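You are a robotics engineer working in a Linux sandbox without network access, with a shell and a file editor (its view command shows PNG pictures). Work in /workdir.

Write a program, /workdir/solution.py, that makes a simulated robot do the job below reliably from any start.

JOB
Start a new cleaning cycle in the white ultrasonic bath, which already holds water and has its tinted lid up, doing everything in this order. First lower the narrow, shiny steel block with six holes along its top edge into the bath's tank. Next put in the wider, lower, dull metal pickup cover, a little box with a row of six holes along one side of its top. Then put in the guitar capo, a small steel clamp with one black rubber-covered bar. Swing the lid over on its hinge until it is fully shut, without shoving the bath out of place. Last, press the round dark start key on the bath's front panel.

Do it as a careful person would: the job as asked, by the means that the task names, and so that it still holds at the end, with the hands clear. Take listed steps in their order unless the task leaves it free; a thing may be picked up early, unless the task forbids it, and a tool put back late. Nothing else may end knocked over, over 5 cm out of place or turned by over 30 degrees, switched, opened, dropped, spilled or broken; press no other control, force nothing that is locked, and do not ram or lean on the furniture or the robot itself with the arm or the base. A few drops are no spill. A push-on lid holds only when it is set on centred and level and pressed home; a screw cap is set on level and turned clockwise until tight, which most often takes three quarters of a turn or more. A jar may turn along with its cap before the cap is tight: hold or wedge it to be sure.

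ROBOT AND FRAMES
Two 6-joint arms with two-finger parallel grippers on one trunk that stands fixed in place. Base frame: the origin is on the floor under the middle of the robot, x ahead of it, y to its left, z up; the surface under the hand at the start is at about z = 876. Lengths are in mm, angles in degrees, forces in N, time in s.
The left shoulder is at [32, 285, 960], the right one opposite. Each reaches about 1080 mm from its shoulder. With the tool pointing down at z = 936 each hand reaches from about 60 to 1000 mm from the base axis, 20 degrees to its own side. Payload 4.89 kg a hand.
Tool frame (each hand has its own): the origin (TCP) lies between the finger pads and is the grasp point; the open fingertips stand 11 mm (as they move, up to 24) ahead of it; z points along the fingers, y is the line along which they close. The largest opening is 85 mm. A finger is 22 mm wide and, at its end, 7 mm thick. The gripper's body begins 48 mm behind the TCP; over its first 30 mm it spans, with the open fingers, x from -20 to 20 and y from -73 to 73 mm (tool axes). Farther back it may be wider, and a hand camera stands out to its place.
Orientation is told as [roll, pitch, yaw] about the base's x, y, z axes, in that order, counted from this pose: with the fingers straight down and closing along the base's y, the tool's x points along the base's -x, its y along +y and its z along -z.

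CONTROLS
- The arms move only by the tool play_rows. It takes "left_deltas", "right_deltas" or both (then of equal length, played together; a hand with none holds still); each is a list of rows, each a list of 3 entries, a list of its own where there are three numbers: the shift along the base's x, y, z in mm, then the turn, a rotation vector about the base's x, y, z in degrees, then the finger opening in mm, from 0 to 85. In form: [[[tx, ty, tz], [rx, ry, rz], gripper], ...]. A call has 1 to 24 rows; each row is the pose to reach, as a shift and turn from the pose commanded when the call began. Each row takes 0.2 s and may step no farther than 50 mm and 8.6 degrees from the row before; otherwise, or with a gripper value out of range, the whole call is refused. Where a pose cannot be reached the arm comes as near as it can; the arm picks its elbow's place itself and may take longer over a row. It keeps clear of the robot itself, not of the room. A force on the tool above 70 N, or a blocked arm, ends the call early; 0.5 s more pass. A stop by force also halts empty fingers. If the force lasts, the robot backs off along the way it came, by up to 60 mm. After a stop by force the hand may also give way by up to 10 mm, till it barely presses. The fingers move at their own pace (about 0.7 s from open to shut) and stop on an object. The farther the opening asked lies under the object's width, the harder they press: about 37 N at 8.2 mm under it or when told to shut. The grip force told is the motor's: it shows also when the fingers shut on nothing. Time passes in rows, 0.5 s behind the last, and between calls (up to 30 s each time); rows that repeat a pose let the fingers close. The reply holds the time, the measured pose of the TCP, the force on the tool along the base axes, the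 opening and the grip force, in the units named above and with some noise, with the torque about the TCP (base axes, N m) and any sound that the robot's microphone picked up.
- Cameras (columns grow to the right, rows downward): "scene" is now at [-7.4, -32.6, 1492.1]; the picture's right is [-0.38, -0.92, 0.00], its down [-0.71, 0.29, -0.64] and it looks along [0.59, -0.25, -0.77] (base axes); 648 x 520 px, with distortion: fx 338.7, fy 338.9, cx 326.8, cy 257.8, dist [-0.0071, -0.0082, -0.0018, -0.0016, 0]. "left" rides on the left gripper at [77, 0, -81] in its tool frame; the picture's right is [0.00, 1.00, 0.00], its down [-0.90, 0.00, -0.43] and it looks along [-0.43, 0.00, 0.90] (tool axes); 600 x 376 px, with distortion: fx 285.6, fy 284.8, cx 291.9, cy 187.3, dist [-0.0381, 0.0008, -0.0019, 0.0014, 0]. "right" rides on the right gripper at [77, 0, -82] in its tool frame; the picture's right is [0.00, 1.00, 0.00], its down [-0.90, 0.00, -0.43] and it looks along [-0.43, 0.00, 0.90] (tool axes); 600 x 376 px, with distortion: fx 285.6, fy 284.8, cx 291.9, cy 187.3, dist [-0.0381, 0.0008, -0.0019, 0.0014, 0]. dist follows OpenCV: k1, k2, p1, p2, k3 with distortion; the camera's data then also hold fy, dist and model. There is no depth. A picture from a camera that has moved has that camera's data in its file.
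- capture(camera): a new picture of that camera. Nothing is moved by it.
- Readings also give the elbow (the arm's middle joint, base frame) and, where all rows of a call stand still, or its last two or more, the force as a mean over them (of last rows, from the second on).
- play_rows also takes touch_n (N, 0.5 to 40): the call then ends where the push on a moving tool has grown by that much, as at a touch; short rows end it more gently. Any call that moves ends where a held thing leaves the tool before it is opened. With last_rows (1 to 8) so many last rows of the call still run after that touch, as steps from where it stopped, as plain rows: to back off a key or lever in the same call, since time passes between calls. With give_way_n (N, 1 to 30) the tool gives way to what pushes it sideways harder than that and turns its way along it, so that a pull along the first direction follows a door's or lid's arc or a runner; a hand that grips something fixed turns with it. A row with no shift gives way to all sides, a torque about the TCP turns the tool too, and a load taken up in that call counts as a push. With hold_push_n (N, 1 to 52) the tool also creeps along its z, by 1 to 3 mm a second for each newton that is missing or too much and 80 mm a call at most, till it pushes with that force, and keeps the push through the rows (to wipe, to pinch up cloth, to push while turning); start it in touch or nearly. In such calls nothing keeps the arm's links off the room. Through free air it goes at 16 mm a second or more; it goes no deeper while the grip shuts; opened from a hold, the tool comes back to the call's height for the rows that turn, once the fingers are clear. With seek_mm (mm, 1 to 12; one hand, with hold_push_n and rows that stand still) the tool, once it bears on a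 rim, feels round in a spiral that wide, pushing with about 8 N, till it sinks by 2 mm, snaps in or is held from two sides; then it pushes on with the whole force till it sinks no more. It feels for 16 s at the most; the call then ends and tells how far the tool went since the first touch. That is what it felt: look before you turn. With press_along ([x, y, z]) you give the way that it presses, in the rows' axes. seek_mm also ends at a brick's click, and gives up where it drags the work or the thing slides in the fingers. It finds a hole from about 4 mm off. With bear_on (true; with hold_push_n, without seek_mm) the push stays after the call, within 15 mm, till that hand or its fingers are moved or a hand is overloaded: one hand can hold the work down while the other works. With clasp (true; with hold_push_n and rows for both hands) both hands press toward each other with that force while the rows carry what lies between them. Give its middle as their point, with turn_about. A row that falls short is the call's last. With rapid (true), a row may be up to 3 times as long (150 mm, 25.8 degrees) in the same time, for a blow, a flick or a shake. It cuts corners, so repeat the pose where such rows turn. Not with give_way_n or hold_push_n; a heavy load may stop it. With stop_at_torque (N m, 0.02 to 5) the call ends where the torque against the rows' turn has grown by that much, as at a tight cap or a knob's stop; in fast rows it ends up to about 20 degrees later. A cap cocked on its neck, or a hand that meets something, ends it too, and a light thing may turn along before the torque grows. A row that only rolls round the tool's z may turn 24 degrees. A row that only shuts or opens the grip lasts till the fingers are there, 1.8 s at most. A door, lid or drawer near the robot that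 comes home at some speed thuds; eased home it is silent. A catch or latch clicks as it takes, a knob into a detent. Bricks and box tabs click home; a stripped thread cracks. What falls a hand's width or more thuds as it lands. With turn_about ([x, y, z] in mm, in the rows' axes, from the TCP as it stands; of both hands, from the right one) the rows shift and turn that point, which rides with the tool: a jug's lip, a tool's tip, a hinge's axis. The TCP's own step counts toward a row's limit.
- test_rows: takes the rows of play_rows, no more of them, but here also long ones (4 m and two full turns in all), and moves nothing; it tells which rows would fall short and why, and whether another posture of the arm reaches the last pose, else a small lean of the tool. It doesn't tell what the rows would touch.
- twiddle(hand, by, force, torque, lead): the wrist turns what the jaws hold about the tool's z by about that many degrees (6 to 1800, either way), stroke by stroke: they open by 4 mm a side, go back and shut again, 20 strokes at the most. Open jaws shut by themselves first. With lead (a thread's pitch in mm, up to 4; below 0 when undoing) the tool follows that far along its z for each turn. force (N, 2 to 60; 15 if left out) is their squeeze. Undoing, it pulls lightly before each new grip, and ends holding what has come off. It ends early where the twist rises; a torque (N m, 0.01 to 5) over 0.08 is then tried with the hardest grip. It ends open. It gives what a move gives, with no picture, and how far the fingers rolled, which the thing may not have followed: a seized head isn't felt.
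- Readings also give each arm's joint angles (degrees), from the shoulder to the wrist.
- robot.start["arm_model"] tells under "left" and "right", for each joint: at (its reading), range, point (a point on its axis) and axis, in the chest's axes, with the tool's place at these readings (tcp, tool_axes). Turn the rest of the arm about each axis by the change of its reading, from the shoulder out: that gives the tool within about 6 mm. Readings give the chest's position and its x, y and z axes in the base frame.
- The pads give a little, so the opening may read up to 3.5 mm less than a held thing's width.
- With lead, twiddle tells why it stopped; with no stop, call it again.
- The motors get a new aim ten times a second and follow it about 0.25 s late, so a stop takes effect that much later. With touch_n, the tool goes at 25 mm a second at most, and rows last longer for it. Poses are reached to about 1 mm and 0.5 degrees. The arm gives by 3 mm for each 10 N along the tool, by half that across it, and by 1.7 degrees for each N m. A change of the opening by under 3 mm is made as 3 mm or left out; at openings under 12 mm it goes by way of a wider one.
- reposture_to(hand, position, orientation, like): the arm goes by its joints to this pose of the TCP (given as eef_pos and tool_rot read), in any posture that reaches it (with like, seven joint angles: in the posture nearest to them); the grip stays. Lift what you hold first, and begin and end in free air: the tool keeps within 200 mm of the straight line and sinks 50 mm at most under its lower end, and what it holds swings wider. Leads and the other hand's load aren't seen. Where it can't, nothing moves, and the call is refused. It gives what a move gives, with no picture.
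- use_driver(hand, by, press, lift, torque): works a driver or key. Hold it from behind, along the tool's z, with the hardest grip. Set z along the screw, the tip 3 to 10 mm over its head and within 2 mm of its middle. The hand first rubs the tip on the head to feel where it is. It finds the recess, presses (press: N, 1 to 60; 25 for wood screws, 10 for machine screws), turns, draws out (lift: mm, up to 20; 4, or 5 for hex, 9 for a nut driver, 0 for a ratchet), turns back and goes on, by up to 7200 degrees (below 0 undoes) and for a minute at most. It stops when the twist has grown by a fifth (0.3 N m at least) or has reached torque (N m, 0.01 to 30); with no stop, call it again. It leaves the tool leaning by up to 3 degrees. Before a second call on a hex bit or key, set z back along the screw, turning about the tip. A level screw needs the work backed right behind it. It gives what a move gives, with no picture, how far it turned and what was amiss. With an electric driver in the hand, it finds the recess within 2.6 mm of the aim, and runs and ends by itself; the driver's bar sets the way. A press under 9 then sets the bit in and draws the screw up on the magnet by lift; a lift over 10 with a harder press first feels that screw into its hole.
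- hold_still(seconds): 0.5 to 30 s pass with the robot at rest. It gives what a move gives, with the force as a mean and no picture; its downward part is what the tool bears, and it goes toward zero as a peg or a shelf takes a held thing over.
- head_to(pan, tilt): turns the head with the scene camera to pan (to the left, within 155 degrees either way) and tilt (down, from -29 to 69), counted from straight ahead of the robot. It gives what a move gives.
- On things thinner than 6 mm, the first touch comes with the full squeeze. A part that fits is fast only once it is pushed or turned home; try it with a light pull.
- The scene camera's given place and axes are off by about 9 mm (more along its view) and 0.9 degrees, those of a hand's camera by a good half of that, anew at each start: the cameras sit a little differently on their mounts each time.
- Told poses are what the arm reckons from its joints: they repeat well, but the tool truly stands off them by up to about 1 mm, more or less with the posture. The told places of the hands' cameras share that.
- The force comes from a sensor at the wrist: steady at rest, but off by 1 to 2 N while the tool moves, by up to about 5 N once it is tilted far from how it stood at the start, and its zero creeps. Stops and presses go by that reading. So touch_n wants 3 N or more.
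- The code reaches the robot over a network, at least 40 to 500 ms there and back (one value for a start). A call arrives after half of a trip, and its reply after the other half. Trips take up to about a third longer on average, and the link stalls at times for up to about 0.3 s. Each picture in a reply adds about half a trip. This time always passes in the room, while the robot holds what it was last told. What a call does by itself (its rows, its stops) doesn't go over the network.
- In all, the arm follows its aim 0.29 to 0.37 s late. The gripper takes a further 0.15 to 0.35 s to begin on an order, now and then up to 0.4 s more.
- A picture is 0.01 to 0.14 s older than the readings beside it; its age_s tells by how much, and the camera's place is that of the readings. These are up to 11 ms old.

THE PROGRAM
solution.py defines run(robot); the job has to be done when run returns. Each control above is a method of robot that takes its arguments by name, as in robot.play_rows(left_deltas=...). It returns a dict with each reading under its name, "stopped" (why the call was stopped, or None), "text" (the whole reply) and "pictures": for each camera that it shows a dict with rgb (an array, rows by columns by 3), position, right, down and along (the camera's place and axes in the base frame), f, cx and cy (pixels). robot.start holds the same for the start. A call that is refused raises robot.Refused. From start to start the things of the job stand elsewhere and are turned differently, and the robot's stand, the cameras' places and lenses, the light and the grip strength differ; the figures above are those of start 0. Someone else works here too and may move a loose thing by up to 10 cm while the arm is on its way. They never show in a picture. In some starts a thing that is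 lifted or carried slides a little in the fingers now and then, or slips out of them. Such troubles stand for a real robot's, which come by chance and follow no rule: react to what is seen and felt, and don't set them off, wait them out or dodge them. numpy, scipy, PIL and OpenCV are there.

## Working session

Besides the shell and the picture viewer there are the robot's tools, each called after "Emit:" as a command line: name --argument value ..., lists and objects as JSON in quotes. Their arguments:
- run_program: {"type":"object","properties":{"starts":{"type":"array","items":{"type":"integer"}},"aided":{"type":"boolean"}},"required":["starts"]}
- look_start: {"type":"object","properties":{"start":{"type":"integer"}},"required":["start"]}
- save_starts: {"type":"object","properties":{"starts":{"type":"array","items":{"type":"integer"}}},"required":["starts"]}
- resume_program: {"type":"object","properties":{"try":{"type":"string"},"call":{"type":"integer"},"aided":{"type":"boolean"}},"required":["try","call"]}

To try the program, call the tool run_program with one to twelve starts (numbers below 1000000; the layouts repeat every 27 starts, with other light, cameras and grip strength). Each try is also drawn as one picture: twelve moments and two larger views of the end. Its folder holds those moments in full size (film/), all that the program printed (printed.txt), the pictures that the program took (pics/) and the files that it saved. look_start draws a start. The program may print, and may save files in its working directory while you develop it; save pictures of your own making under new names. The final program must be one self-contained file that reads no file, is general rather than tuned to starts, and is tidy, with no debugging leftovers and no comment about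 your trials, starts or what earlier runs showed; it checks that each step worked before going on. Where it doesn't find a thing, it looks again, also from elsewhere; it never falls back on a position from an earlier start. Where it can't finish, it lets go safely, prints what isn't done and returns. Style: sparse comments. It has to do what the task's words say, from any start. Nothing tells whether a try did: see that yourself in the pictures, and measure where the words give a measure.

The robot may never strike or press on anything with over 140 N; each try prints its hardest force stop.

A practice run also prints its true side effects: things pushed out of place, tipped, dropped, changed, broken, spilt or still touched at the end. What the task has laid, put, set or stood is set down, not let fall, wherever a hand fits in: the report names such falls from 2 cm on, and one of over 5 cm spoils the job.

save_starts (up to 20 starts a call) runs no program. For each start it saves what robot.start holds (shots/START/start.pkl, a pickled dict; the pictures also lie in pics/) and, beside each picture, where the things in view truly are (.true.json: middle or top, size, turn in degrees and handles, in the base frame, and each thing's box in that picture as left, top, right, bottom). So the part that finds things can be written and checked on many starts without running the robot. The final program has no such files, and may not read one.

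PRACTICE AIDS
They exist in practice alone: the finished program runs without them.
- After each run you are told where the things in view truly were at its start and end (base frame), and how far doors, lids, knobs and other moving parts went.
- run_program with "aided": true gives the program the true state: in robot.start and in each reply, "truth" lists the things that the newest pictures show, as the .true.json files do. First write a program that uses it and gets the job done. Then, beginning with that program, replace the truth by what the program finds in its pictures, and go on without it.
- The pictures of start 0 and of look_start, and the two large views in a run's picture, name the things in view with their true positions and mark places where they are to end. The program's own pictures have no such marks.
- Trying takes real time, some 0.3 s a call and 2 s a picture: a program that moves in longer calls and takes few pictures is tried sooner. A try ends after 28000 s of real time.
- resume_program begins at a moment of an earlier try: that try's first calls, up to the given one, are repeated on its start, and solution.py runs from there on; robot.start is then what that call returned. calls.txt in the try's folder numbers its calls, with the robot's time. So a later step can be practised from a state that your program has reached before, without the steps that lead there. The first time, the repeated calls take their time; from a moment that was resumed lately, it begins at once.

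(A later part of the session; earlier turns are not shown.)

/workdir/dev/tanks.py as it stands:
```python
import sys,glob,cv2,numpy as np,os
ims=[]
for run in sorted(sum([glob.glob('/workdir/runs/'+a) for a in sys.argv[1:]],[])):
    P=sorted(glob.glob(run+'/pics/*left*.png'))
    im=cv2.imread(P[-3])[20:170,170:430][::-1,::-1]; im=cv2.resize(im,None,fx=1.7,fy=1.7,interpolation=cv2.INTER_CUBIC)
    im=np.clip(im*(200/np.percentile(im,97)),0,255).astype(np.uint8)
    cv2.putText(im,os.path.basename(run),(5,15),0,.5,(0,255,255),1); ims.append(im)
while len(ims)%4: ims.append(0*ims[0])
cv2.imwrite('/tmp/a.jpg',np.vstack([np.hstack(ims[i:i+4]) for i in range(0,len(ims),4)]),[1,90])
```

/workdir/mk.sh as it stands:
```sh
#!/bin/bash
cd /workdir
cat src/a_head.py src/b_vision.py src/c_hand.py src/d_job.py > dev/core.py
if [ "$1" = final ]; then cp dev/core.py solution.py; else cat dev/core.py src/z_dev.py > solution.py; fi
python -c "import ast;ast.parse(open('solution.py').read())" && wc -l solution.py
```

Emit:
run_program --starts '[640,638,639,644,645,632,634,650,651,653,648,643]'

```text
start 640: the program ran to its end; ended at 530 s after 260 calls; force stops 0; side effects: none; picture: runs/042_start640/film.png
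truly, at the start (base frame, mm): tremolo block middle [335.0, 20.0, 894.0], turned 82.0 degrees; ultrasonic bath middle [910.0, -10.0, 929.0], turned -90.0 degrees; pickup cover middle [338.0, -111.0, 885.0], turned 168.0 degrees; capo middle [624.0, -943.0, 885.0], turned -90.0 degrees; bath lid middle [962.0, -10.0, 1052.0], turned to 75.0 degrees (shut 0.0, open 100.0); start key middle [842.0, -60.0, 902.0], slid to -0.0 (shut 0.0, open 2.0); guitar neck middle [580.0, -307.0, 891.0], turned 90.0 degrees; press lever middle [734.0, 268.0, 1142.0], turned to -0.0 degrees (shut 0.0, open 110.0); oiling tin middle [540.0, 100.0, 882.0], turned -90.0 degrees; fourth tuning key middle [527.0, -30.0, 886.0], turned to -0.0 degrees (shut 0.0, open 360.0); sixth tuning key middle [527.0, -102.0, 886.0], turned to -0.0 degrees (shut 0.0, open 360.0); fifth tuning key middle [527.0, -66.0, 886.0], turned to -0.0 degrees (shut 0.0, open 360.0); press ram middle [670.0, 300.0, 1012.0], slid to 0.0 (shut 0.0, open 24.0); jack soldering jig middle [700.0, -270.0, 891.0], turned -80.0 degrees
truly, at the end (base frame, mm): ultrasonic bath middle [911.0, -10.0, 929.0], turned -90.0 degrees; bath lid middle [909.0, -10.0, 986.0], turned to -0.0 degrees (shut 0.0, open 100.0); start key middle [843.0, -60.0, 902.0], slid to -0.0 (shut 0.0, open 2.0); felt rubbing block middle [520.0, -710.0, 891.0], turned -10.0 degrees
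truly, parts that move: bath lid turns from 0 (shut) to 100 (open) degrees: 75 at the start, -0 to 75 on the way, -0 at the end; start key slides from 0 (shut) to 2 (open) mm: -0 at the start, -0 to 1.5 on the way, -0 at the end; press lever turns from 0 (shut) to 110 (open) degrees: -0 at the start, -0 to -0 on the way, -0 at the end; fourth tuning key turns from 0 (shut) to 360 (open) degrees: -0 at the start, -0 to -0 on the way, -0 at the end; sixth tuning key turns from 0 (shut) to 360 (open) degrees: -0 at the start, -0 to -0 on the way, -0 at the end; fifth tuning key turns from 0 (shut) to 360 (open) degrees: -0 at the start, -0 to -0 on the way, -0 at the end; press ram slides from 0 (shut) to 24 (open) mm: 0 at the start, 0 to 0 on the way, 0 at the end; third tuning key turns from 0 (shut) to 360 (open) degrees: 0 at the start, 0 to 0 on the way, 0 at the end
Trouble: the steel block slipped out of the fingers.
Done.

start 638: the program ran to its end; ended at 416 s after 214 calls; force stops 0; side effects: none; picture: runs/042_start638/film.png
truly, at the start (base frame, mm): tremolo block middle [281.0, -77.0, 894.0], turned 138.0 degrees; ultrasonic bath middle [910.0, 40.0, 929.0], turned -90.0 degrees; pickup cover middle [371.0, 139.0, 885.0], turned 70.0 degrees; capo middle [507.0, -749.0, 885.0], turned 170.0 degrees; bath lid middle [962.0, 40.0, 1052.0], turned to 75.0 degrees (shut 0.0, open 100.0); start key middle [842.0, -10.0, 902.0], slid to -0.0 (shut 0.0, open 2.0); press lever middle [734.0, 318.0, 1142.0], turned to -0.0 degrees (shut 0.0, open 110.0); oiling tin middle [540.0, 150.0, 882.0], turned -90.0 degrees; press ram middle [670.0, 350.0, 1012.0], slid to 0.0 (shut 0.0, open 24.0); fourth tuning key middle [527.0,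 20.0, 886.0], turned to -0.0 degrees (shut 0.0, open 360.0); fifth tuning key middle [527.0, -16.0, 886.0], turned to -0.0 degrees (shut 0.0, open 360.0); fret middle [680.0, 200.0, 900.0], slid to 0.0 (shut 0.0, open 2.0); sixth tuning key middle [527.0, -52.0, 886.0], turned to -0.0 degrees (shut 0.0, open 360.0); fretting test block middle [680.0, 200.0, 888.0], turned -90.0 degrees; third tuning key middle [633.0, 20.0, 886.0], turned to 0.0 degrees (shut 0.0, open 360.0); second tuning key middle [633.0, -16.0, 886.0], turned to 0.0 degrees (shut 0.0, open 360.0)
truly, at the end (base frame, mm): tremolo block middle [916.0, 90.0, 943.0], turned -180.0 degrees; ultrasonic bath middle [910.0, 40.0, 929.0], turned -90.0 degrees; bath lid middle [908.0, 40.0, 986.0], turned to -0.0 degrees (shut 0.0, open 100.0); start key middle [842.0, -10.0, 902.0], slid to -0.0 (shut 0.0, open 2.0); felt rubbing block middle [520.0, -660.0, 891.0], turned -10.0 degrees; press ram middle [670.0, 350.0, 1012.0], slid to 0.0 (shut 0.0, open 24.0)
truly, parts that move: bath lid turns from 0 (shut) to 100 (open) degrees: 75 at the start, -0 to 75 on the way, -0 at the end; start key slides from 0 (shut) to 2 (open) mm: -0 at the start, -0 to 1.5 on the way, -0 at the end; press lever turns from 0 (shut) to 110 (open) degrees: -0 at the start, -0 to -0 on the way, -0 at the end; press ram slides from 0 (shut) to 24 (open) mm: 0 at the start, 0 to 0 on the way, 0 at the end; fourth tuning key turns from 0 (shut) to 360 (open) degrees: -0 at the start, -0 to -0 on the way, -0 at the end; fifth tuning key turns from 0 (shut) to 360 (open) degrees: -0 at the start, -0 to -0 on the way, -0 at the end; fret slides from 0 (shut) to 2 (open) mm: 0 at the start, 0 to 0 on the way, 0 at the end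; sixth tuning key turns from 0 (shut) to 360 (open) degrees: -0 at the start, -0 to -0 on the way, -0 at the end
Trouble: the pickup cover slipped out of the fingers.
Done.

start 639: the program ran to its end; ended at 486 s after 237 calls; force stops 0; side effects: none; picture: runs/042_start639/film.png
truly, at the start (base frame, mm): tremolo block middle [278.0, 31.0, 894.0], turned 121.0 degrees; ultrasonic bath middle [910.0, 40.0, 929.0], turned -90.0 degrees; pickup cover middle [365.0, -196.0, 885.0], turned 50.0 degrees; capo middle [496.0, -747.0, 885.0], turned -161.0 degrees; bath lid middle [962.0, 40.0, 1052.0], turned to 75.0 degrees (shut 0.0, open 100.0); start key middle [842.0, -10.0, 902.0], slid to -0.0 (shut 0.0, open 2.0); fourth tuning key middle [527.0, 20.0, 886.0], turned to -0.0 degrees (shut 0.0, open 360.0); oiling tin middle [540.0, 150.0, 882.0], turned -90.0 degrees; fifth tuning key middle [527.0, -16.0, 886.0], turned to -0.0 degrees (shut 0.0, open 360.0); sixth tuning key middle [527.0, -52.0, 886.0], turned to -0.0 degrees (shut 0.0, open 360.0); guitar neck middle [580.0, -257.0, 891.0], turned 90.0 degrees; press lever middle [734.0, 318.0, 1142.0], turned to -0.0 degrees (shut 0.0, open 110.0); third tuning key middle [633.0, 20.0, 886.0], turned to 0.0 degrees (shut 0.0, open 360.0); press ram middle [670.0, 350.0, 1012.0], slid to 0.0 (shut 0.0, open 24.0); second tuning key middle [633.0, -16.0, 886.0], turned to 0.0 degrees (shut 0.0, open 360.0)
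truly, at the end (base frame, mm): tremolo block middle [915.0, 92.0, 943.0], turned -179.0 degrees; ultrasonic bath middle [910.0, 40.0, 929.0], turned -90.0 degrees; bath lid middle [908.0, 40.0, 986.0], turned to -0.0 degrees (shut 0.0, open 100.0); start key middle [842.0, -10.0, 902.0], slid to -0.0 (shut 0.0, open 2.0); felt rubbing block middle [520.0, -660.0, 891.0], turned -10.0 degrees; press ram middle [670.0, 350.0, 1012.0], slid to 0.0 (shut 0.0, open 24.0)
truly, parts that move: bath lid turns from 0 (shut) to 100 (open) degrees: 75 at the start, -0 to 75 on the way, -0 at the end; start key slides from 0 (shut) to 2 (open) mm: -0 at the start, -0 to 1.5 on the way, -0 at the end; fourth tuning key turns from 0 (shut) to 360 (open) degrees: -0 at the start, -0 to -0 on the way, -0 at the end; fifth tuning key turns from 0 (shut) to 360 (open) degrees: -0 at the start, -0 to -0 on the way, -0 at the end; sixth tuning key turns from 0 (shut) to 360 (open) degrees: -0 at the start, -0 to -0 on the way, -0 at the end; press lever turns from 0 (shut) to 110 (open) degrees: -0 at the start, -0 to -0 on the way, -0 at the end; third tuning key turns from 0 (shut) to 360 (open) degrees: 0 at the start, 0 to 0 on the way, 0 at the end; press ram slides from 0 (shut) to 24 (open) mm: 0 at the start, 0 to 0 on the way, 0 at the end
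Trouble: the pickup cover slipped out of the fingers.
Done.

start 644: the program ran to its end; ended at 349 s after 197 calls; force stops 0; side effects: none; picture: runs/042_start644/film.png
truly, at the start (base frame, mm): tremolo block middle [262.0, 12.0, 894.0], turned 110.0 degrees; ultrasonic bath middle [910.0, 40.0, 929.0], turned -90.0 degrees; pickup cover middle [469.0, 11.0, 885.0], turned 46.0 degrees; capo middle [624.0, -780.0, 885.0], turned 98.0 degrees; bath lid middle [962.0, 40.0, 1052.0], turned to 75.0 degrees (shut 0.0, open 100.0); start key middle [842.0, -10.0, 902.0], slid to -0.0 (shut 0.0, open 2.0); guitar neck middle [580.0, -257.0, 891.0], turned 90.0 degrees; jack soldering jig middle [700.0, -220.0, 891.0], turned -80.0 degrees; solder spool middle [703.0, -328.0, 890.0], turned -130.0 degrees; sixth tuning key middle [527.0, -52.0, 886.0], turned to -0.0 degrees (shut 0.0, open 360.0); control plate middle [660.0, -100.0, 877.0], turned -86.0 degrees; fifth tuning key middle [527.0, -16.0, 886.0], turned to -0.0 degrees (shut 0.0, open 360.0); first tuning key middle [633.0, -52.0, 886.0], turned to 0.0 degrees (shut 0.0, open 360.0)
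truly, at the end (base frame, mm): tremolo block middle [916.0, 92.0, 943.0], turned -179.0 degrees; ultrasonic bath middle [910.0, 40.0, 929.0], turned -90.0 degrees; bath lid middle [908.0, 40.0, 986.0], turned to -0.0 degrees (shut 0.0, open 100.0); start key middle [842.0, -10.0, 902.0], slid to -0.0 (shut 0.0, open 2.0); felt rubbing block middle [520.0, -660.0, 891.0], turned -10.0 degrees; press ram middle [670.0, 350.0, 1012.0], slid to 0.0 (shut 0.0, open 24.0)
truly, parts that move: bath lid turns from 0 (shut) to 100 (open) degrees: 75 at the start, -0 to 75 on the way, -0 at the end; start key slides from 0 (shut) to 2 (open) mm: -0 at the start, -0 to 1.5 on the way, -0 at the end; sixth tuning key turns from 0 (shut) to 360 (open) degrees: -0 at the start, -0 to -0 on the way, -0 at the end; fifth tuning key turns from 0 (shut) to 360 (open) degrees: -0 at the start, -0 to -0 on the way, -0 at the end; first tuning key turns from 0 (shut) to 360 (open) degrees: 0 at the start, 0 to 0 on the way, 0 at the end; fourth tuning key turns from 0 (shut) to 360 (open) degrees: -0 at the start, -0 to -0 on the way, -0 at the end; third tuning key turns from 0 (shut) to 360 (open) degrees: 0 at the start, 0 to 0 on the way, 0 at the end; second tuning key turns from 0 (shut) to 360 (open) degrees: 0 at the start, 0 to 0 on the way, 0 at the end
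Done.

start 645: the program ran to its end; ended at 447 s after 198 calls; force stops 0; side effects: none; picture: runs/042_start645/film.png
truly, at the start (base frame, mm): tremolo block middle [359.0, -204.0, 894.0], turned -85.0 degrees; ultrasonic bath middle [910.0, 40.0, 929.0], turned -90.0 degrees; pickup cover middle [262.0, 16.0, 885.0], turned 156.0 degrees; capo middle [624.0, -893.0, 885.0], turned -90.0 degrees; bath lid middle [962.0, 40.0, 1052.0], turned to 75.0 degrees (shut 0.0, open 100.0); start key middle [842.0, -10.0, 902.0], slid to -0.0 (shut 0.0, open 2.0); fourth tuning key middle [527.0, 20.0, 886.0], turned to -0.0 degrees (shut 0.0, open 360.0); fifth tuning key middle [527.0, -16.0, 886.0], turned to -0.0 degrees (shut 0.0, open 360.0); oiling tin middle [540.0, 150.0, 882.0], turned -90.0 degrees; sixth tuning key middle [527.0, -52.0, 886.0], turned to -0.0 degrees (shut 0.0, open 360.0); guitar neck middle [580.0, -257.0, 891.0], turned 90.0 degrees; press lever middle [734.0, 318.0, 1142.0], turned to -0.0 degrees (shut 0.0, open 110.0); third tuning key middle [633.0, 20.0, 886.0], turned to 0.0 degrees (shut 0.0, open 360.0)
truly, at the end (base frame, mm): tremolo block middle [915.0, 92.0, 943.0], turned 0.0 degrees; ultrasonic bath middle [910.0, 40.0, 929.0], turned -90.0 degrees; bath lid middle [908.0, 40.0, 986.0], turned to -0.0 degrees (shut 0.0, open 100.0); start key middle [842.0, -10.0, 902.0], slid to -0.0 (shut 0.0, open 2.0); felt rubbing block middle [520.0, -660.0, 891.0], turned -10.0 degrees; press ram middle [670.0, 350.0, 1012.0], slid to 0.0 (shut 0.0, open 24.0)
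truly, parts that move: bath lid turns from 0 (shut) to 100 (open) degrees: 75 at the start, -0 to 75 on the way, -0 at the end; start key slides from 0 (shut) to 2 (open) mm: -0 at the start, -0 to 1.5 on the way, -0 at the end; fourth tuning key turns from 0 (shut) to 360 (open) degrees: -0 at the start, -0 to -0 on the way, -0 at the end; fifth tuning key turns from 0 (shut) to 360 (open) degrees: -0 at the start, -0 to -0 on the way, -0 at the end; sixth tuning key turns from 0 (shut) to 360 (open) degrees: -0 at the start, -0 to -0 on the way, -0 at the end; press lever turns from 0 (shut) to 110 (open) degrees: -0 at the start, -0 to -0 on the way, -0 at the end; third tuning key turns from 0 (shut) to 360 (open) degrees: 0 at the start, 0 to 0 on the way, 0 at the end; second tuning key turns from 0 (shut) to 360 (open) degrees: 0 at the start, 0 to 0 on the way, 0 at the end
Done.

start 632: the program ran to its end; ended at 508 s after 324 calls; force stops 0; side effects: none; picture: runs/042_start632/film.png
truly, at the start (base frame, mm): tremolo block middle [427.0, -255.0, 894.0], turned -78.0 degrees; ultrasonic bath middle [960.0, 40.0, 929.0], turned -90.0 degrees; pickup cover middle [345.0, 144.0, 885.0], turned -6.0 degrees; capo middle [517.0, -772.0, 885.0], turned 103.0 degrees; bath lid middle [1012.0, 40.0, 1052.0], turned to 75.0 degrees (shut 0.0, open 100.0); start key middle [892.0, -10.0, 902.0], slid to -0.0 (shut 0.0, open 2.0); fourth tuning key middle [577.0, 20.0, 886.0], turned to -0.0 degrees (shut 0.0, open 360.0); fifth tuning key middle [577.0, -16.0, 886.0], turned to -0.0 degrees (shut 0.0, open 360.0); oiling tin middle [590.0, 150.0, 882.0], turned -90.0 degrees
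truly, at the end (base frame, mm): ultrasonic bath middle [960.0, 40.0, 929.0], turned -90.0 degrees; bath lid middle [958.0, 40.0, 986.0], turned to -0.0 degrees (shut 0.0, open 100.0); start key middle [892.0, -10.0, 902.0], slid to -0.0 (shut 0.0, open 2.0); felt rubbing block middle [570.0, -660.0, 891.0], turned -10.0 degrees
truly, parts that move: bath lid turns from 0 (shut) to 100 (open) degrees: 75 at the start, -0 to 75 on the way, -0 at the end; start key slides from 0 (shut) to 2 (open) mm: -0 at the start, -0 to 1.5 on the way, -0 at the end; fourth tuning key turns from 0 (shut) to 360 (open) degrees: -0 at the start, -0 to -0 on the way, -0 at the end; fifth tuning key turns from 0 (shut) to 360 (open) degrees: -0 at the start, -0 to -0 on the way, -0 at the end; capo jaw turns from 10 (shut) to -8 (open) degrees: -0 at the start, -0 to 0.1 on the way, 0.1 at the end; sixth tuning key turns from 0 (shut) to 360 (open) degrees: -0 at the start, -0 to -0 on the way, -0 at the end; third tuning key turns from 0 (shut) to 360 (open) degrees: 0 at the start, 0 to 0 on the way, 0 at the end; second tuning key turns from 0 (shut) to 360 (open) degrees: 0 at the start, 0 to 0 on the way, 0 at the end
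Trouble: the steel block slipped out of the fingers.
Trouble: the steel block slipped out of the fingers.
Trouble: the grip on the steel block missed.
Done.

start 634: the program ran to its end; ended at 334 s after 217 calls; force stops 0; side effects: none; picture: runs/042_start634/film.png
truly, at the start (base frame, mm): tremolo block middle [430.0, -119.0, 894.0], turned -147.0 degrees; ultrasonic bath middle [960.0, 40.0, 929.0], turned -90.0 degrees; pickup cover middle [486.0, 34.0, 885.0], turned 86.0 degrees; capo middle [497.0, -809.0, 885.0], turned -169.0 degrees; bath lid middle [1012.0, 40.0, 1052.0], turned to 75.0 degrees (shut 0.0, open 100.0); start key middle [892.0, -10.0, 902.0], slid to -0.0 (shut 0.0, open 2.0); guitar neck middle [630.0, -257.0, 891.0], turned 90.0 degrees; sixth tuning key middle [577.0, -52.0, 886.0], turned to -0.0 degrees (shut 0.0, open 360.0); oiling tin middle [590.0, 150.0, 882.0], turned -90.0 degrees; fourth tuning key middle [577.0, 20.0, 886.0], turned to -0.0 degrees (shut 0.0, open 360.0); fifth tuning key middle [577.0, -16.0, 886.0], turned to -0.0 degrees (shut 0.0, open 360.0)
truly, at the end (base frame, mm): tremolo block middle [964.0, 89.0, 943.0], turned -180.0 degrees; ultrasonic bath middle [961.0, 39.0, 929.0], turned -90.0 degrees; bath lid middle [959.0, 39.0, 986.0], turned to -0.0 degrees (shut 0.0, open 100.0); start key middle [893.0, -12.0, 902.0], slid to -0.0 (shut 0.0, open 2.0); felt rubbing block middle [570.0, -660.0, 891.0], turned -10.0 degrees
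truly, parts that move: bath lid turns from 0 (shut) to 100 (open) degrees: 75 at the start, -0 to 75 on the way, -0 at the end; start key slides from 0 (shut) to 2 (open) mm: -0 at the start, -0 to 1.5 on the way, -0 at the end; sixth tuning key turns from 0 (shut) to 360 (open) degrees: -0 at the start, -0 to -0 on the way, -0 at the end; fourth tuning key turns from 0 (shut) to 360 (open) degrees: -0 at the start, -0 to -0 on the way, -0 at the end; fifth tuning key turns from 0 (shut) to 360 (open) degrees: -0 at the start, -0 to -0 on the way, -0 at the end; third tuning key turns from 0 (shut) to 360 (open) degrees: 0 at the start, 0 to 0 on the way, 0 at the end; second tuning key turns from 0 (shut) to 360 (open) degrees: 0 at the start, 0 to 0 on the way, 0 at the end; first tuning key turns from 0 (shut) to 360 (open) degrees: 0 at the start, 0 to 0 on the way, 0 at the end
Done.

start 650: the program ran to its end; ended at 409 s after 242 calls; force stops 0; side effects: none; picture: runs/042_start650/film.png
truly, at the start (base frame, mm): tremolo block middle [361.0, -90.0, 894.0], turned -90.0 degrees; ultrasonic bath middle [966.0, 65.0, 929.0], turned -102.0 degrees; pickup cover middle [373.0, 253.0, 885.0], turned 94.0 degrees; capo middle [567.0, -721.0, 885.0], turned 173.0 degrees; bath lid middle [1016.0, 54.0, 1052.0], turned to 74.0 degrees (shut 0.0, open 100.0); start key middle [889.0, 31.0, 902.0], slid to -0.0 (shut 0.0, open 2.0); guitar neck middle [580.0, -207.0, 891.0], turned 90.0 degrees; solder spool middle [703.0, -278.0, 890.0], turned -130.0 degrees; jack soldering jig middle [700.0, -170.0, 891.0], turned -80.0 degrees
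truly, at the end (base frame, mm): tremolo block middle [979.0, 112.0, 943.0], turned 167.0 degrees; ultrasonic bath middle [966.0, 65.0, 929.0], turned -102.0 degrees; bath lid middle [964.0, 65.0, 986.0], turned to -0.0 degrees (shut 0.0, open 100.0); start key middle [889.0, 31.0, 902.0], slid to -0.0 (shut 0.0, open 2.0); felt rubbing block middle [520.0, -610.0, 891.0], turned -10.0 degrees; press ram middle [670.0, 400.0, 1012.0], slid to 0.0 (shut 0.0, open 24.0); press lever middle [734.0, 368.0, 1142.0], turned to -0.0 degrees (shut 0.0, open 110.0)
truly, parts that move: bath lid turns from 0 (shut) to 100 (open) degrees: 74 at the start, -0 to 74 on the way, -0 at the end; start key slides from 0 (shut) to 2 (open) mm: -0 at the start, -0 to 1.5 on the way, -0 at the end; capo jaw turns from 10 (shut) to -8 (open) degrees: -0 at the start, -0 to -0 on the way, -0 at the end; fourth tuning key turns from 0 (shut) to 360 (open) degrees: -0 at the start, -0 to -0 on the way, -0 at the end; fifth tuning key turns from 0 (shut) to 360 (open) degrees: -0 at the start, -0 to -0 on the way, -0 at the end; sixth tuning key turns from 0 (shut) to 360 (open) degrees: -0 at the start, -0 to -0 on the way, -0 at the end; third tuning key turns from 0 (shut) to 360 (open) degrees: 0 at the start, 0 to 0 on the way, 0 at the end; second tuning key turns from 0 (shut) to 360 (open) degrees: 0 at the start, 0 to 0 on the way, 0 at the end
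Trouble: the steel block slipped out of the fingers.
Trouble: the steel block slipped out of the fingers.
Done.

start 651: the program ran to its end; ended at 613 s after 368 calls; force stops 0; side effects: none; picture: runs/042_start651/film.png
truly, at the start (base frame, mm): tremolo block middle [331.0, -140.0, 894.0], turned 40.0 degrees; ultrasonic bath middle [910.0, 90.0, 929.0], turned -90.0 degrees; pickup cover middle [308.0, -28.0, 885.0], turned 48.0 degrees; capo middle [624.0, -843.0, 885.0], turned -90.0 degrees; bath lid middle [962.0, 90.0, 1052.0], turned to 75.0 degrees (shut 0.0, open 100.0); start key middle [842.0, 40.0, 902.0], slid to -0.0 (shut 0.0, open 2.0); guitar neck middle [580.0, -207.0, 891.0], turned 90.0 degrees; fourth tuning key middle [527.0, 70.0, 886.0], turned to -0.0 degrees (shut 0.0, open 360.0); fifth tuning key middle [527.0, 34.0, 886.0], turned to -0.0 degrees (shut 0.0, open 360.0); oiling tin middle [540.0, 200.0, 882.0], turned -90.0 degrees; sixth tuning key middle [527.0, -2.0, 886.0], turned to -0.0 degrees (shut 0.0, open 360.0)
truly, at the end (base frame, mm): ultrasonic bath middle [910.0, 90.0, 929.0], turned -90.0 degrees; bath lid middle [908.0, 90.0, 986.0], turned to -0.0 degrees (shut 0.0, open 100.0); start key middle [842.0, 40.0, 902.0], slid to -0.0 (shut 0.0, open 2.0); felt rubbing block middle [520.0, -610.0, 891.0], turned -10.0 degrees; press ram middle [670.0, 400.0, 1012.0], slid to 0.0 (shut 0.0, open 24.0); press lever middle [734.0, 368.0, 1142.0], turned to -0.0 degrees (shut 0.0, open 110.0)
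truly, parts that move: bath lid turns from 0 (shut) to 100 (open) degrees: 75 at the start, -0 to 75 on the way, -0 at the end; start key slides from 0 (shut) to 2 (open) mm: -0 at the start, -0 to 1.5 on the way, -0 at the end; fourth tuning key turns from 0 (shut) to 360 (open) degrees: -0 at the start, -0 to -0 on the way, -0 at the end; fifth tuning key turns from 0 (shut) to 360 (open) degrees: -0 at the start, -0 to -0 on the way, -0 at the end; sixth tuning key turns from 0 (shut) to 360 (open) degrees: -0 at the start, -0 to -0 on the way, -0 at the end; third tuning key turns from 0 (shut) to 360 (open) degrees: 0 at the start, 0 to 0 on the way, 0 at the end; second tuning key turns from 0 (shut) to 360 (open) degrees: 0 at the start, 0 to 0 on the way, 0 at the end; first tuning key turns from 0 (shut) to 360 (open) degrees: 0 at the start, 0 to 0 on the way, 0 at the end
Trouble: the steel block slipped out of the fingers.
Trouble: the steel block slipped out of the fingers.
Trouble: the steel block slipped out of the fingers.
Trouble: the steel block slipped out of the fingers.
Trouble: the grip on the steel block missed.
Done.

start 653: the program ran to its end; ended at 408 s after 199 calls; force stops 0; side effects: none; picture: runs/042_start653/film.png
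truly, at the start (base frame, mm): tremolo block middle [359.0, 9.0, 894.0], turned -122.0 degrees; ultrasonic bath middle [910.0, 90.0, 929.0], turned -90.0 degrees; pickup cover middle [263.0, -49.0, 885.0], turned -108.0 degrees; capo middle [480.0, -726.0, 885.0], turned -120.0 degrees; bath lid middle [962.0, 90.0, 1052.0], turned to 75.0 degrees (shut 0.0, open 100.0); start key middle [842.0, 40.0, 902.0], slid to -0.0 (shut 0.0, open 2.0)
truly, at the end (base frame, mm): tremolo block middle [916.0, 139.0, 943.0], turned 180.0 degrees; ultrasonic bath middle [910.0, 90.0, 929.0], turned -90.0 degrees; bath lid middle [908.0, 90.0, 986.0], turned to -0.0 degrees (shut 0.0, open 100.0); start key middle [842.0, 40.0, 902.0], slid to -0.0 (shut 0.0, open 2.0); felt rubbing block middle [520.0, -610.0, 891.0], turned -10.0 degrees; press ram middle [670.0, 400.0, 1012.0], slid to 0.0 (shut 0.0, open 24.0); press lever middle [734.0, 368.0, 1142.0], turned to -0.0 degrees (shut 0.0, open 110.0)
truly, parts that move: bath lid turns from 0 (shut) to 100 (open) degrees: 75 at the start, -0 to 75 on the way, -0 at the end; start key slides from 0 (shut) to 2 (open) mm: -0 at the start, -0 to 1.5 on the way, -0 at the end; capo jaw turns from 10 (shut) to -8 (open) degrees: -0 at the start, -0 to -0 on the way, -0 at the end; fourth tuning key turns from 0 (shut) to 360 (open) degrees: -0 at the start, -0 to -0 on the way, -0 at the end; fifth tuning key turns from 0 (shut) to 360 (open) degrees: -0 at the start, -0 to -0 on the way, -0 at the end; sixth tuning key turns from 0 (shut) to 360 (open) degrees: -0 at the start, -0 to -0 on the way, -0 at the end; third tuning key turns from 0 (shut) to 360 (open) degrees: 0 at the start, 0 to 0 on the way, 0 at the end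; second tuning key turns from 0 (shut) to 360 (open) degrees: 0 at the start, 0 to 0 on the way, 0 at the end
Done.

start 648: the program ran to its end; ended at 438 s after 265 calls; force stops 0; side effects: none; picture: runs/042_start648/film.png
truly, at the start (base frame, mm): tremolo block middle [361.0, 127.0, 894.0], turned -58.0 degrees; ultrasonic bath middle [960.0, 90.0, 929.0], turned -90.0 degrees; pickup cover middle [513.0, -59.0, 885.0], turned -120.0 degrees; capo middle [472.0, -778.0, 885.0], turned 54.0 degrees; bath lid middle [1012.0, 90.0, 1052.0], turned to 75.0 degrees (shut 0.0, open 100.0); start key middle [892.0, 40.0, 902.0], slid to -0.0 (shut 0.0, open 2.0); guitar neck middle [630.0, -207.0, 891.0], turned 90.0 degrees
truly, at the end (base frame, mm): tremolo block middle [966.0, 140.0, 943.0], turned -1.0 degrees; ultrasonic bath middle [960.0, 90.0, 929.0], turned -90.0 degrees; bath lid middle [958.0, 90.0, 986.0], turned to -0.0 degrees (shut 0.0, open 100.0); start key middle [892.0, 40.0, 902.0], slid to -0.0 (shut 0.0, open 2.0); felt rubbing block middle [570.0, -610.0, 891.0], turned -10.0 degrees
truly, parts that move: bath lid turns from 0 (shut) to 100 (open) degrees: 75 at the start, -0 to 75 on the way, -0 at the end; start key slides from 0 (shut) to 2 (open) mm: -0 at the start, -0 to 1.5 on the way, -0 at the end; capo jaw turns from 10 (shut) to -8 (open) degrees: -0 at the start, -0 to -0 on the way, -0 at the end; fourth tuning key turns from 0 (shut) to 360 (open) degrees: -0 at the start, -0 to -0 on the way, -0 at the end; fifth tuning key turns from 0 (shut) to 360 (open) degrees: -0 at the start, -0 to -0 on the way, -0 at the end; sixth tuning key turns from 0 (shut) to 360 (open) degrees: -0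 at the start, -0 to -0 on the way, -0 at the end; third tuning key turns from 0 (shut) to 360 (open) degrees: 0 at the start, 0 to 0 on the way, 0 at the end; second tuning key turns from 0 (shut) to 360 (open) degrees: 0 at the start, 0 to 0 on the way, 0 at the end
Trouble: the steel block slipped out of the fingers.
Trouble: the grip on the pickup cover missed.
Trouble: the pickup cover slipped out of the fingers.
Done.

start 643: the program ran to its end; ended at 447 s after 216 calls; force stops 0; side effects: none; picture: runs/042_start643/film.png
truly, at the start (base frame, mm): tremolo block middle [235.0, 366.0, 894.0], turned 111.0 degrees; ultrasonic bath middle [910.0, 390.0, 929.0], turned -90.0 degrees; pickup cover middle [293.0, 178.0, 885.0], turned -179.0 degrees; capo middle [401.0, -499.0, 885.0], turned -34.0 degrees; bath lid middle [962.0, 390.0, 1052.0], turned to 75.0 degrees (shut 0.0, open 100.0); start key middle [842.0, 340.0, 902.0], slid to -0.0 (shut 0.0, open 2.0); press lever middle [734.0, 668.0, 1142.0], turned to -0.0 degrees (shut 0.0, open 110.0); press ram middle [670.0, 700.0, 1012.0], slid to 0.0 (shut 0.0, open 24.0); oiling tin middle [540.0, 500.0, 882.0], turned -90.0 degrees; fourth tuning key middle [527.0, 370.0, 886.0], turned to -0.0 degrees (shut 0.0, open 360.0); guitar neck middle [580.0, 93.0, 891.0], turned 90.0 degrees; fifth tuning key middle [527.0, 334.0, 886.0], turned to -0.0 degrees (shut 0.0, open 360.0); third tuning key middle [633.0, 370.0, 886.0], turned to 0.0 degrees (shut 0.0, open 360.0); fret middle [680.0, 550.0, 900.0], slid to 0.0 (shut 0.0, open 2.0); sixth tuning key middle [527.0, 298.0, 886.0], turned to -0.0 degrees (shut 0.0, open 360.0); second tuning key middle [633.0, 334.0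, 886.0], turned to 0.0 degrees (shut 0.0, open 360.0)
truly, at the end (base frame, mm): tremolo block middle [918.0, 441.0, 943.0], turned -2.0 degrees; ultrasonic bath middle [910.0, 390.0, 929.0], turned -90.0 degrees; bath lid middle [908.0, 390.0, 986.0], turned to -0.0 degrees (shut 0.0, open 100.0); start key middle [842.0, 340.0, 902.0], slid to -0.0 (shut 0.0, open 2.0); press lever middle [734.0, 668.0, 1142.0], turned to -0.0 degrees (shut 0.0, open 110.0); oiling tin middle [540.0, 500.0, 882.0], turned -90.0 degrees; guitar body middle [373.0, -764.0, 907.0], turned -90.0 degrees; press ram middle [670.0, 700.0, 1012.0], slid to 0.0 (shut 0.0, open 24.0); black wire middle [457.0, -817.0, 929.0]; brown wire middle [452.0, -835.0, 933.0]; earbud middle [600.0, -605.0, 886.0], turned -90.0 degrees; truss rod wrench middle [613.0, -496.0, 885.0], turned 177.0 degrees; fourth tuning key middle [527.0, 370.0, 886.0], turned to -0.0 degrees (shut 0.0, open 360.0); vape pen middle [661.0, -520.0, 931.0], turned -85.0 degrees; guitar pick middle [604.0, -627.0, 880.0], turned -90.0 degrees
truly, parts that move: bath lid turns from 0 (shut) to 100 (open) degrees: 75 at the start, -0 to 75 on the way, -0 at the end; start key slides from 0 (shut) to 2 (open) mm: -0 at the start, -0 to 1.5 on the way, -0 at the end; press lever turns from 0 (shut) to 110 (open) degrees: -0 at the start, -0 to -0 on the way, -0 at the end; press ram slides from 0 (shut) to 24 (open) mm: 0 at the start, 0 to 0 on the way, 0 at the end; fourth tuning key turns from 0 (shut) to 360 (open) degrees: -0 at the start, -0 to -0 on the way, -0 at the end; fifth tuning key turns from 0 (shut) to 360 (open) degrees: -0 at the start, -0 to -0 on the way, -0 at the end; third tuning key turns from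 0 (shut) to 360 (open) degrees: 0 at the start, 0 to 0 on the way, 0 at the end; fret slides from 0 (shut) to 2 (open) mm: 0 at the start, 0 to 0 on the way, 0 at the end
Done.
```

```bash
cd /workdir; python dev/tanks.py '042*'
```

```text
(no output)
```

View /tmp/a.jpg

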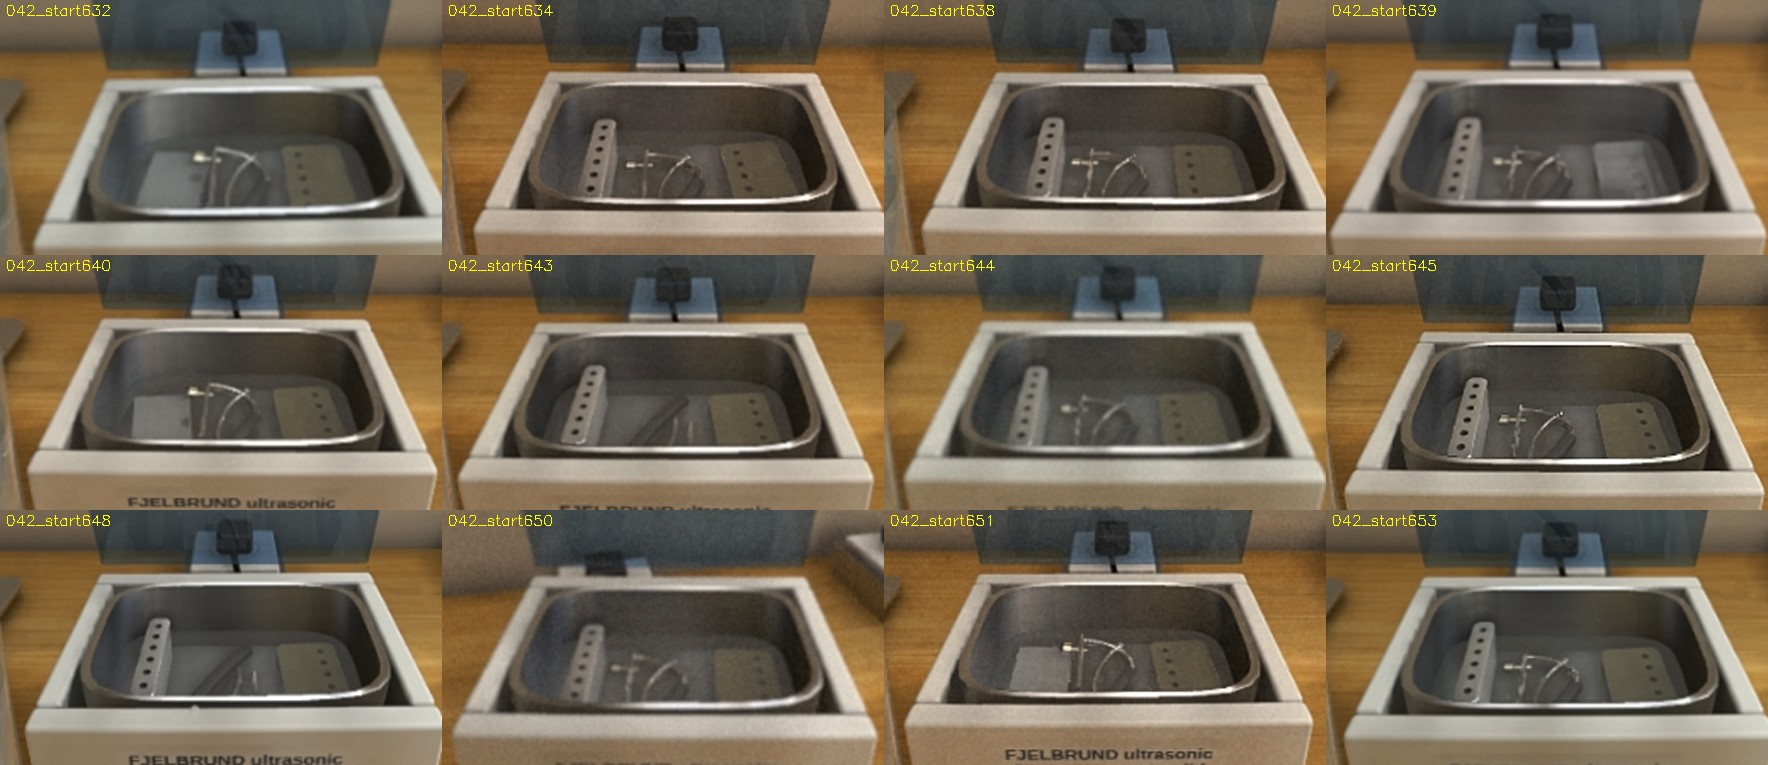

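```bash
cd /workdir; ./mk.sh
```

```text
1372 solution.py
```

Emit:
run_program --starts '[651,632]' --aided true

```text
start 651: the program ran to its end; ended at 413 s after 256 calls; force stops 0; side effects: none; picture: runs/043_start651/film.png
truly, at the start (base frame, mm): tremolo block middle [331.0, -140.0, 894.0], turned 40.0 degrees; ultrasonic bath middle [910.0, 90.0, 929.0], turned -90.0 degrees; pickup cover middle [308.0, -28.0, 885.0], turned 48.0 degrees; capo middle [624.0, -843.0, 885.0], turned -90.0 degrees; bath lid middle [962.0, 90.0, 1052.0], turned to 75.0 degrees (shut 0.0, open 100.0); start key middle [842.0, 40.0, 902.0], slid to -0.0 (shut 0.0, open 2.0); guitar neck middle [580.0, -207.0, 891.0], turned 90.0 degrees; fourth tuning key middle [527.0, 70.0, 886.0], turned to -0.0 degrees (shut 0.0, open 360.0); fifth tuning key middle [527.0, 34.0, 886.0], turned to -0.0 degrees (shut 0.0, open 360.0); oiling tin middle [540.0, 200.0, 882.0], turned -90.0 degrees; sixth tuning key middle [527.0, -2.0, 886.0], turned to -0.0 degrees (shut 0.0, open 360.0)
truly, at the end (base frame, mm): tremolo block middle [913.0, 137.0, 943.0], turned 0.0 degrees; ultrasonic bath middle [910.0, 90.0, 929.0], turned -90.0 degrees; bath lid middle [908.0, 90.0, 986.0], turned to -0.0 degrees (shut 0.0, open 100.0); start key middle [842.0, 40.0, 902.0], slid to -0.0 (shut 0.0, open 2.0); felt rubbing block middle [520.0, -610.0, 891.0], turned -10.0 degrees; press ram middle [670.0, 400.0, 1012.0], slid to 0.0 (shut 0.0, open 24.0); press lever middle [734.0, 368.0, 1142.0], turned to -0.0 degrees (shut 0.0, open 110.0)
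truly, parts that move: bath lid turns from 0 (shut) to 100 (open) degrees: 75 at the start, -0 to 75 on the way, -0 at the end; start key slides from 0 (shut) to 2 (open) mm: -0 at the start, -0 to 1.5 on the way, -0 at the end; fourth tuning key turns from 0 (shut) to 360 (open) degrees: -0 at the start, -0 to -0 on the way, -0 at the end; fifth tuning key turns from 0 (shut) to 360 (open) degrees: -0 at the start, -0 to -0 on the way, -0 at the end; sixth tuning key turns from 0 (shut) to 360 (open) degrees: -0 at the start, -0 to -0 on the way, -0 at the end; third tuning key turns from 0 (shut) to 360 (open) degrees: 0 at the start, 0 to 0 on the way, 0 at the end; second tuning key turns from 0 (shut) to 360 (open) degrees: 0 at the start, 0 to 0 on the way, 0 at the end; first tuning key turns from 0 (shut) to 360 (open) degrees: 0 at the start, 0 to 0 on the way, 0 at the end
Trouble: the pickup cover slipped out of the fingers.
Trouble: the pickup cover slipped out of the fingers.
Done.

start 632: the program ran to its end; ended at 361 s after 226 calls; force stops 0; side effects: none; picture: runs/043_start632/film.png
truly, at the start (base frame, mm): tremolo block middle [427.0, -255.0, 894.0], turned -78.0 degrees; ultrasonic bath middle [960.0, 40.0, 929.0], turned -90.0 degrees; pickup cover middle [345.0, 144.0, 885.0], turned -6.0 degrees; capo middle [517.0, -772.0, 885.0], turned 103.0 degrees; bath lid middle [1012.0, 40.0, 1052.0], turned to 75.0 degrees (shut 0.0, open 100.0); start key middle [892.0, -10.0, 902.0], slid to -0.0 (shut 0.0, open 2.0); fourth tuning key middle [577.0, 20.0, 886.0], turned to -0.0 degrees (shut 0.0, open 360.0); fifth tuning key middle [577.0, -16.0, 886.0], turned to -0.0 degrees (shut 0.0, open 360.0); oiling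 tin middle [590.0, 150.0, 882.0], turned -90.0 degrees
truly, at the end (base frame, mm): tremolo block middle [966.0, 93.0, 943.0], turned -1.0 degrees; ultrasonic bath middle [960.0, 40.0, 929.0], turned -90.0 degrees; bath lid middle [958.0, 40.0, 986.0], turned to -0.0 degrees (shut 0.0, open 100.0); start key middle [892.0, -10.0, 902.0], slid to -0.0 (shut 0.0, open 2.0); felt rubbing block middle [570.0, -660.0, 891.0], turned -10.0 degrees
truly, parts that move: bath lid turns from 0 (shut) to 100 (open) degrees: 75 at the start, -0 to 75 on the way, -0 at the end; start key slides from 0 (shut) to 2 (open) mm: -0 at the start, -0 to 1.5 on the way, -0 at the end; fourth tuning key turns from 0 (shut) to 360 (open) degrees: -0 at the start, -0 to -0 on the way, -0 at the end; fifth tuning key turns from 0 (shut) to 360 (open) degrees: -0 at the start, -0 to -0 on the way, -0 at the end; capo jaw turns from 10 (shut) to -8 (open) degrees: -0 at the start, -0 to -0 on the way, 0 at the end; sixth tuning key turns from 0 (shut) to 360 (open) degrees: -0 at the start, -0 to -0 on the way, -0 at the end; third tuning key turns from 0 (shut) to 360 (open) degrees: 0 at the start, 0 to 0 on the way, 0 at the end; second tuning key turns from 0 (shut) to 360 (open) degrees: 0 at the start, 0 to 0 on the way, 0 at the end
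Done.
```

```bash
cd /workdir; ./mk.sh final; cmp solution.py dev/solution_042.py && echo same; for r in 651 632; do echo == $r; grep -B5 "TROUBLE" runs/043_start$r/trace.txt | grep -v "^    [a-z]" | cut -c1-210; done
```

```text
1253 solution.py
same
== 651
      TRUE pickup cover [309.0, -29.0, 885.0] 48.0 0
#70 100.8 lift<fetch l [306.3, -31.6, 965.9] [-0.3, -23.2, 48.3] F [0.5, 1.1, -0.6] w 38.1 0.2 
      TRUE pickup cover [309.0, -28.0, 938.0] 48.0 4
#71 101.5 lower<load l [311.1, -24.9, 966.0] [-0.2, -23.2, 46.6] F [0.1, 0.5, 0.3] w 11.1 1.7 stopped in row 1 (left hand): the held thing left the tool; the commanded pose is now the measured one
      TRUE pickup cover [237.0, 25.0, 885.0] 81.0 180
!!! TROUBLE the pickup cover slipped out of the fingers
--
      TRUE pickup cover [238.0, 25.0, 885.0] 81.0 180
#109 149.2 lift<fetch l [238.9, 28.0, 967.4] [-0.1, -23.3, -99.7] F [0.1, -1.8, -0.6] w 38.1 21.4 
      TRUE pickup cover [238.0, 25.0, 945.0] 81.0 180
#110 151.3 lower<load l [354.3, 89.8, 967.5] [-0.5, -23.1, -43.8] F [0.6, -1.3, 1.1] w 0.0 9.7 stopped in row 8 (left hand): the held thing left the tool; the commanded pose is now the measured one
      TRUE pickup cover [331.0, 75.0, 885.0] 108.0 180
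!!! TROUBLE the pickup cover slipped out of the fingers
== 632
```

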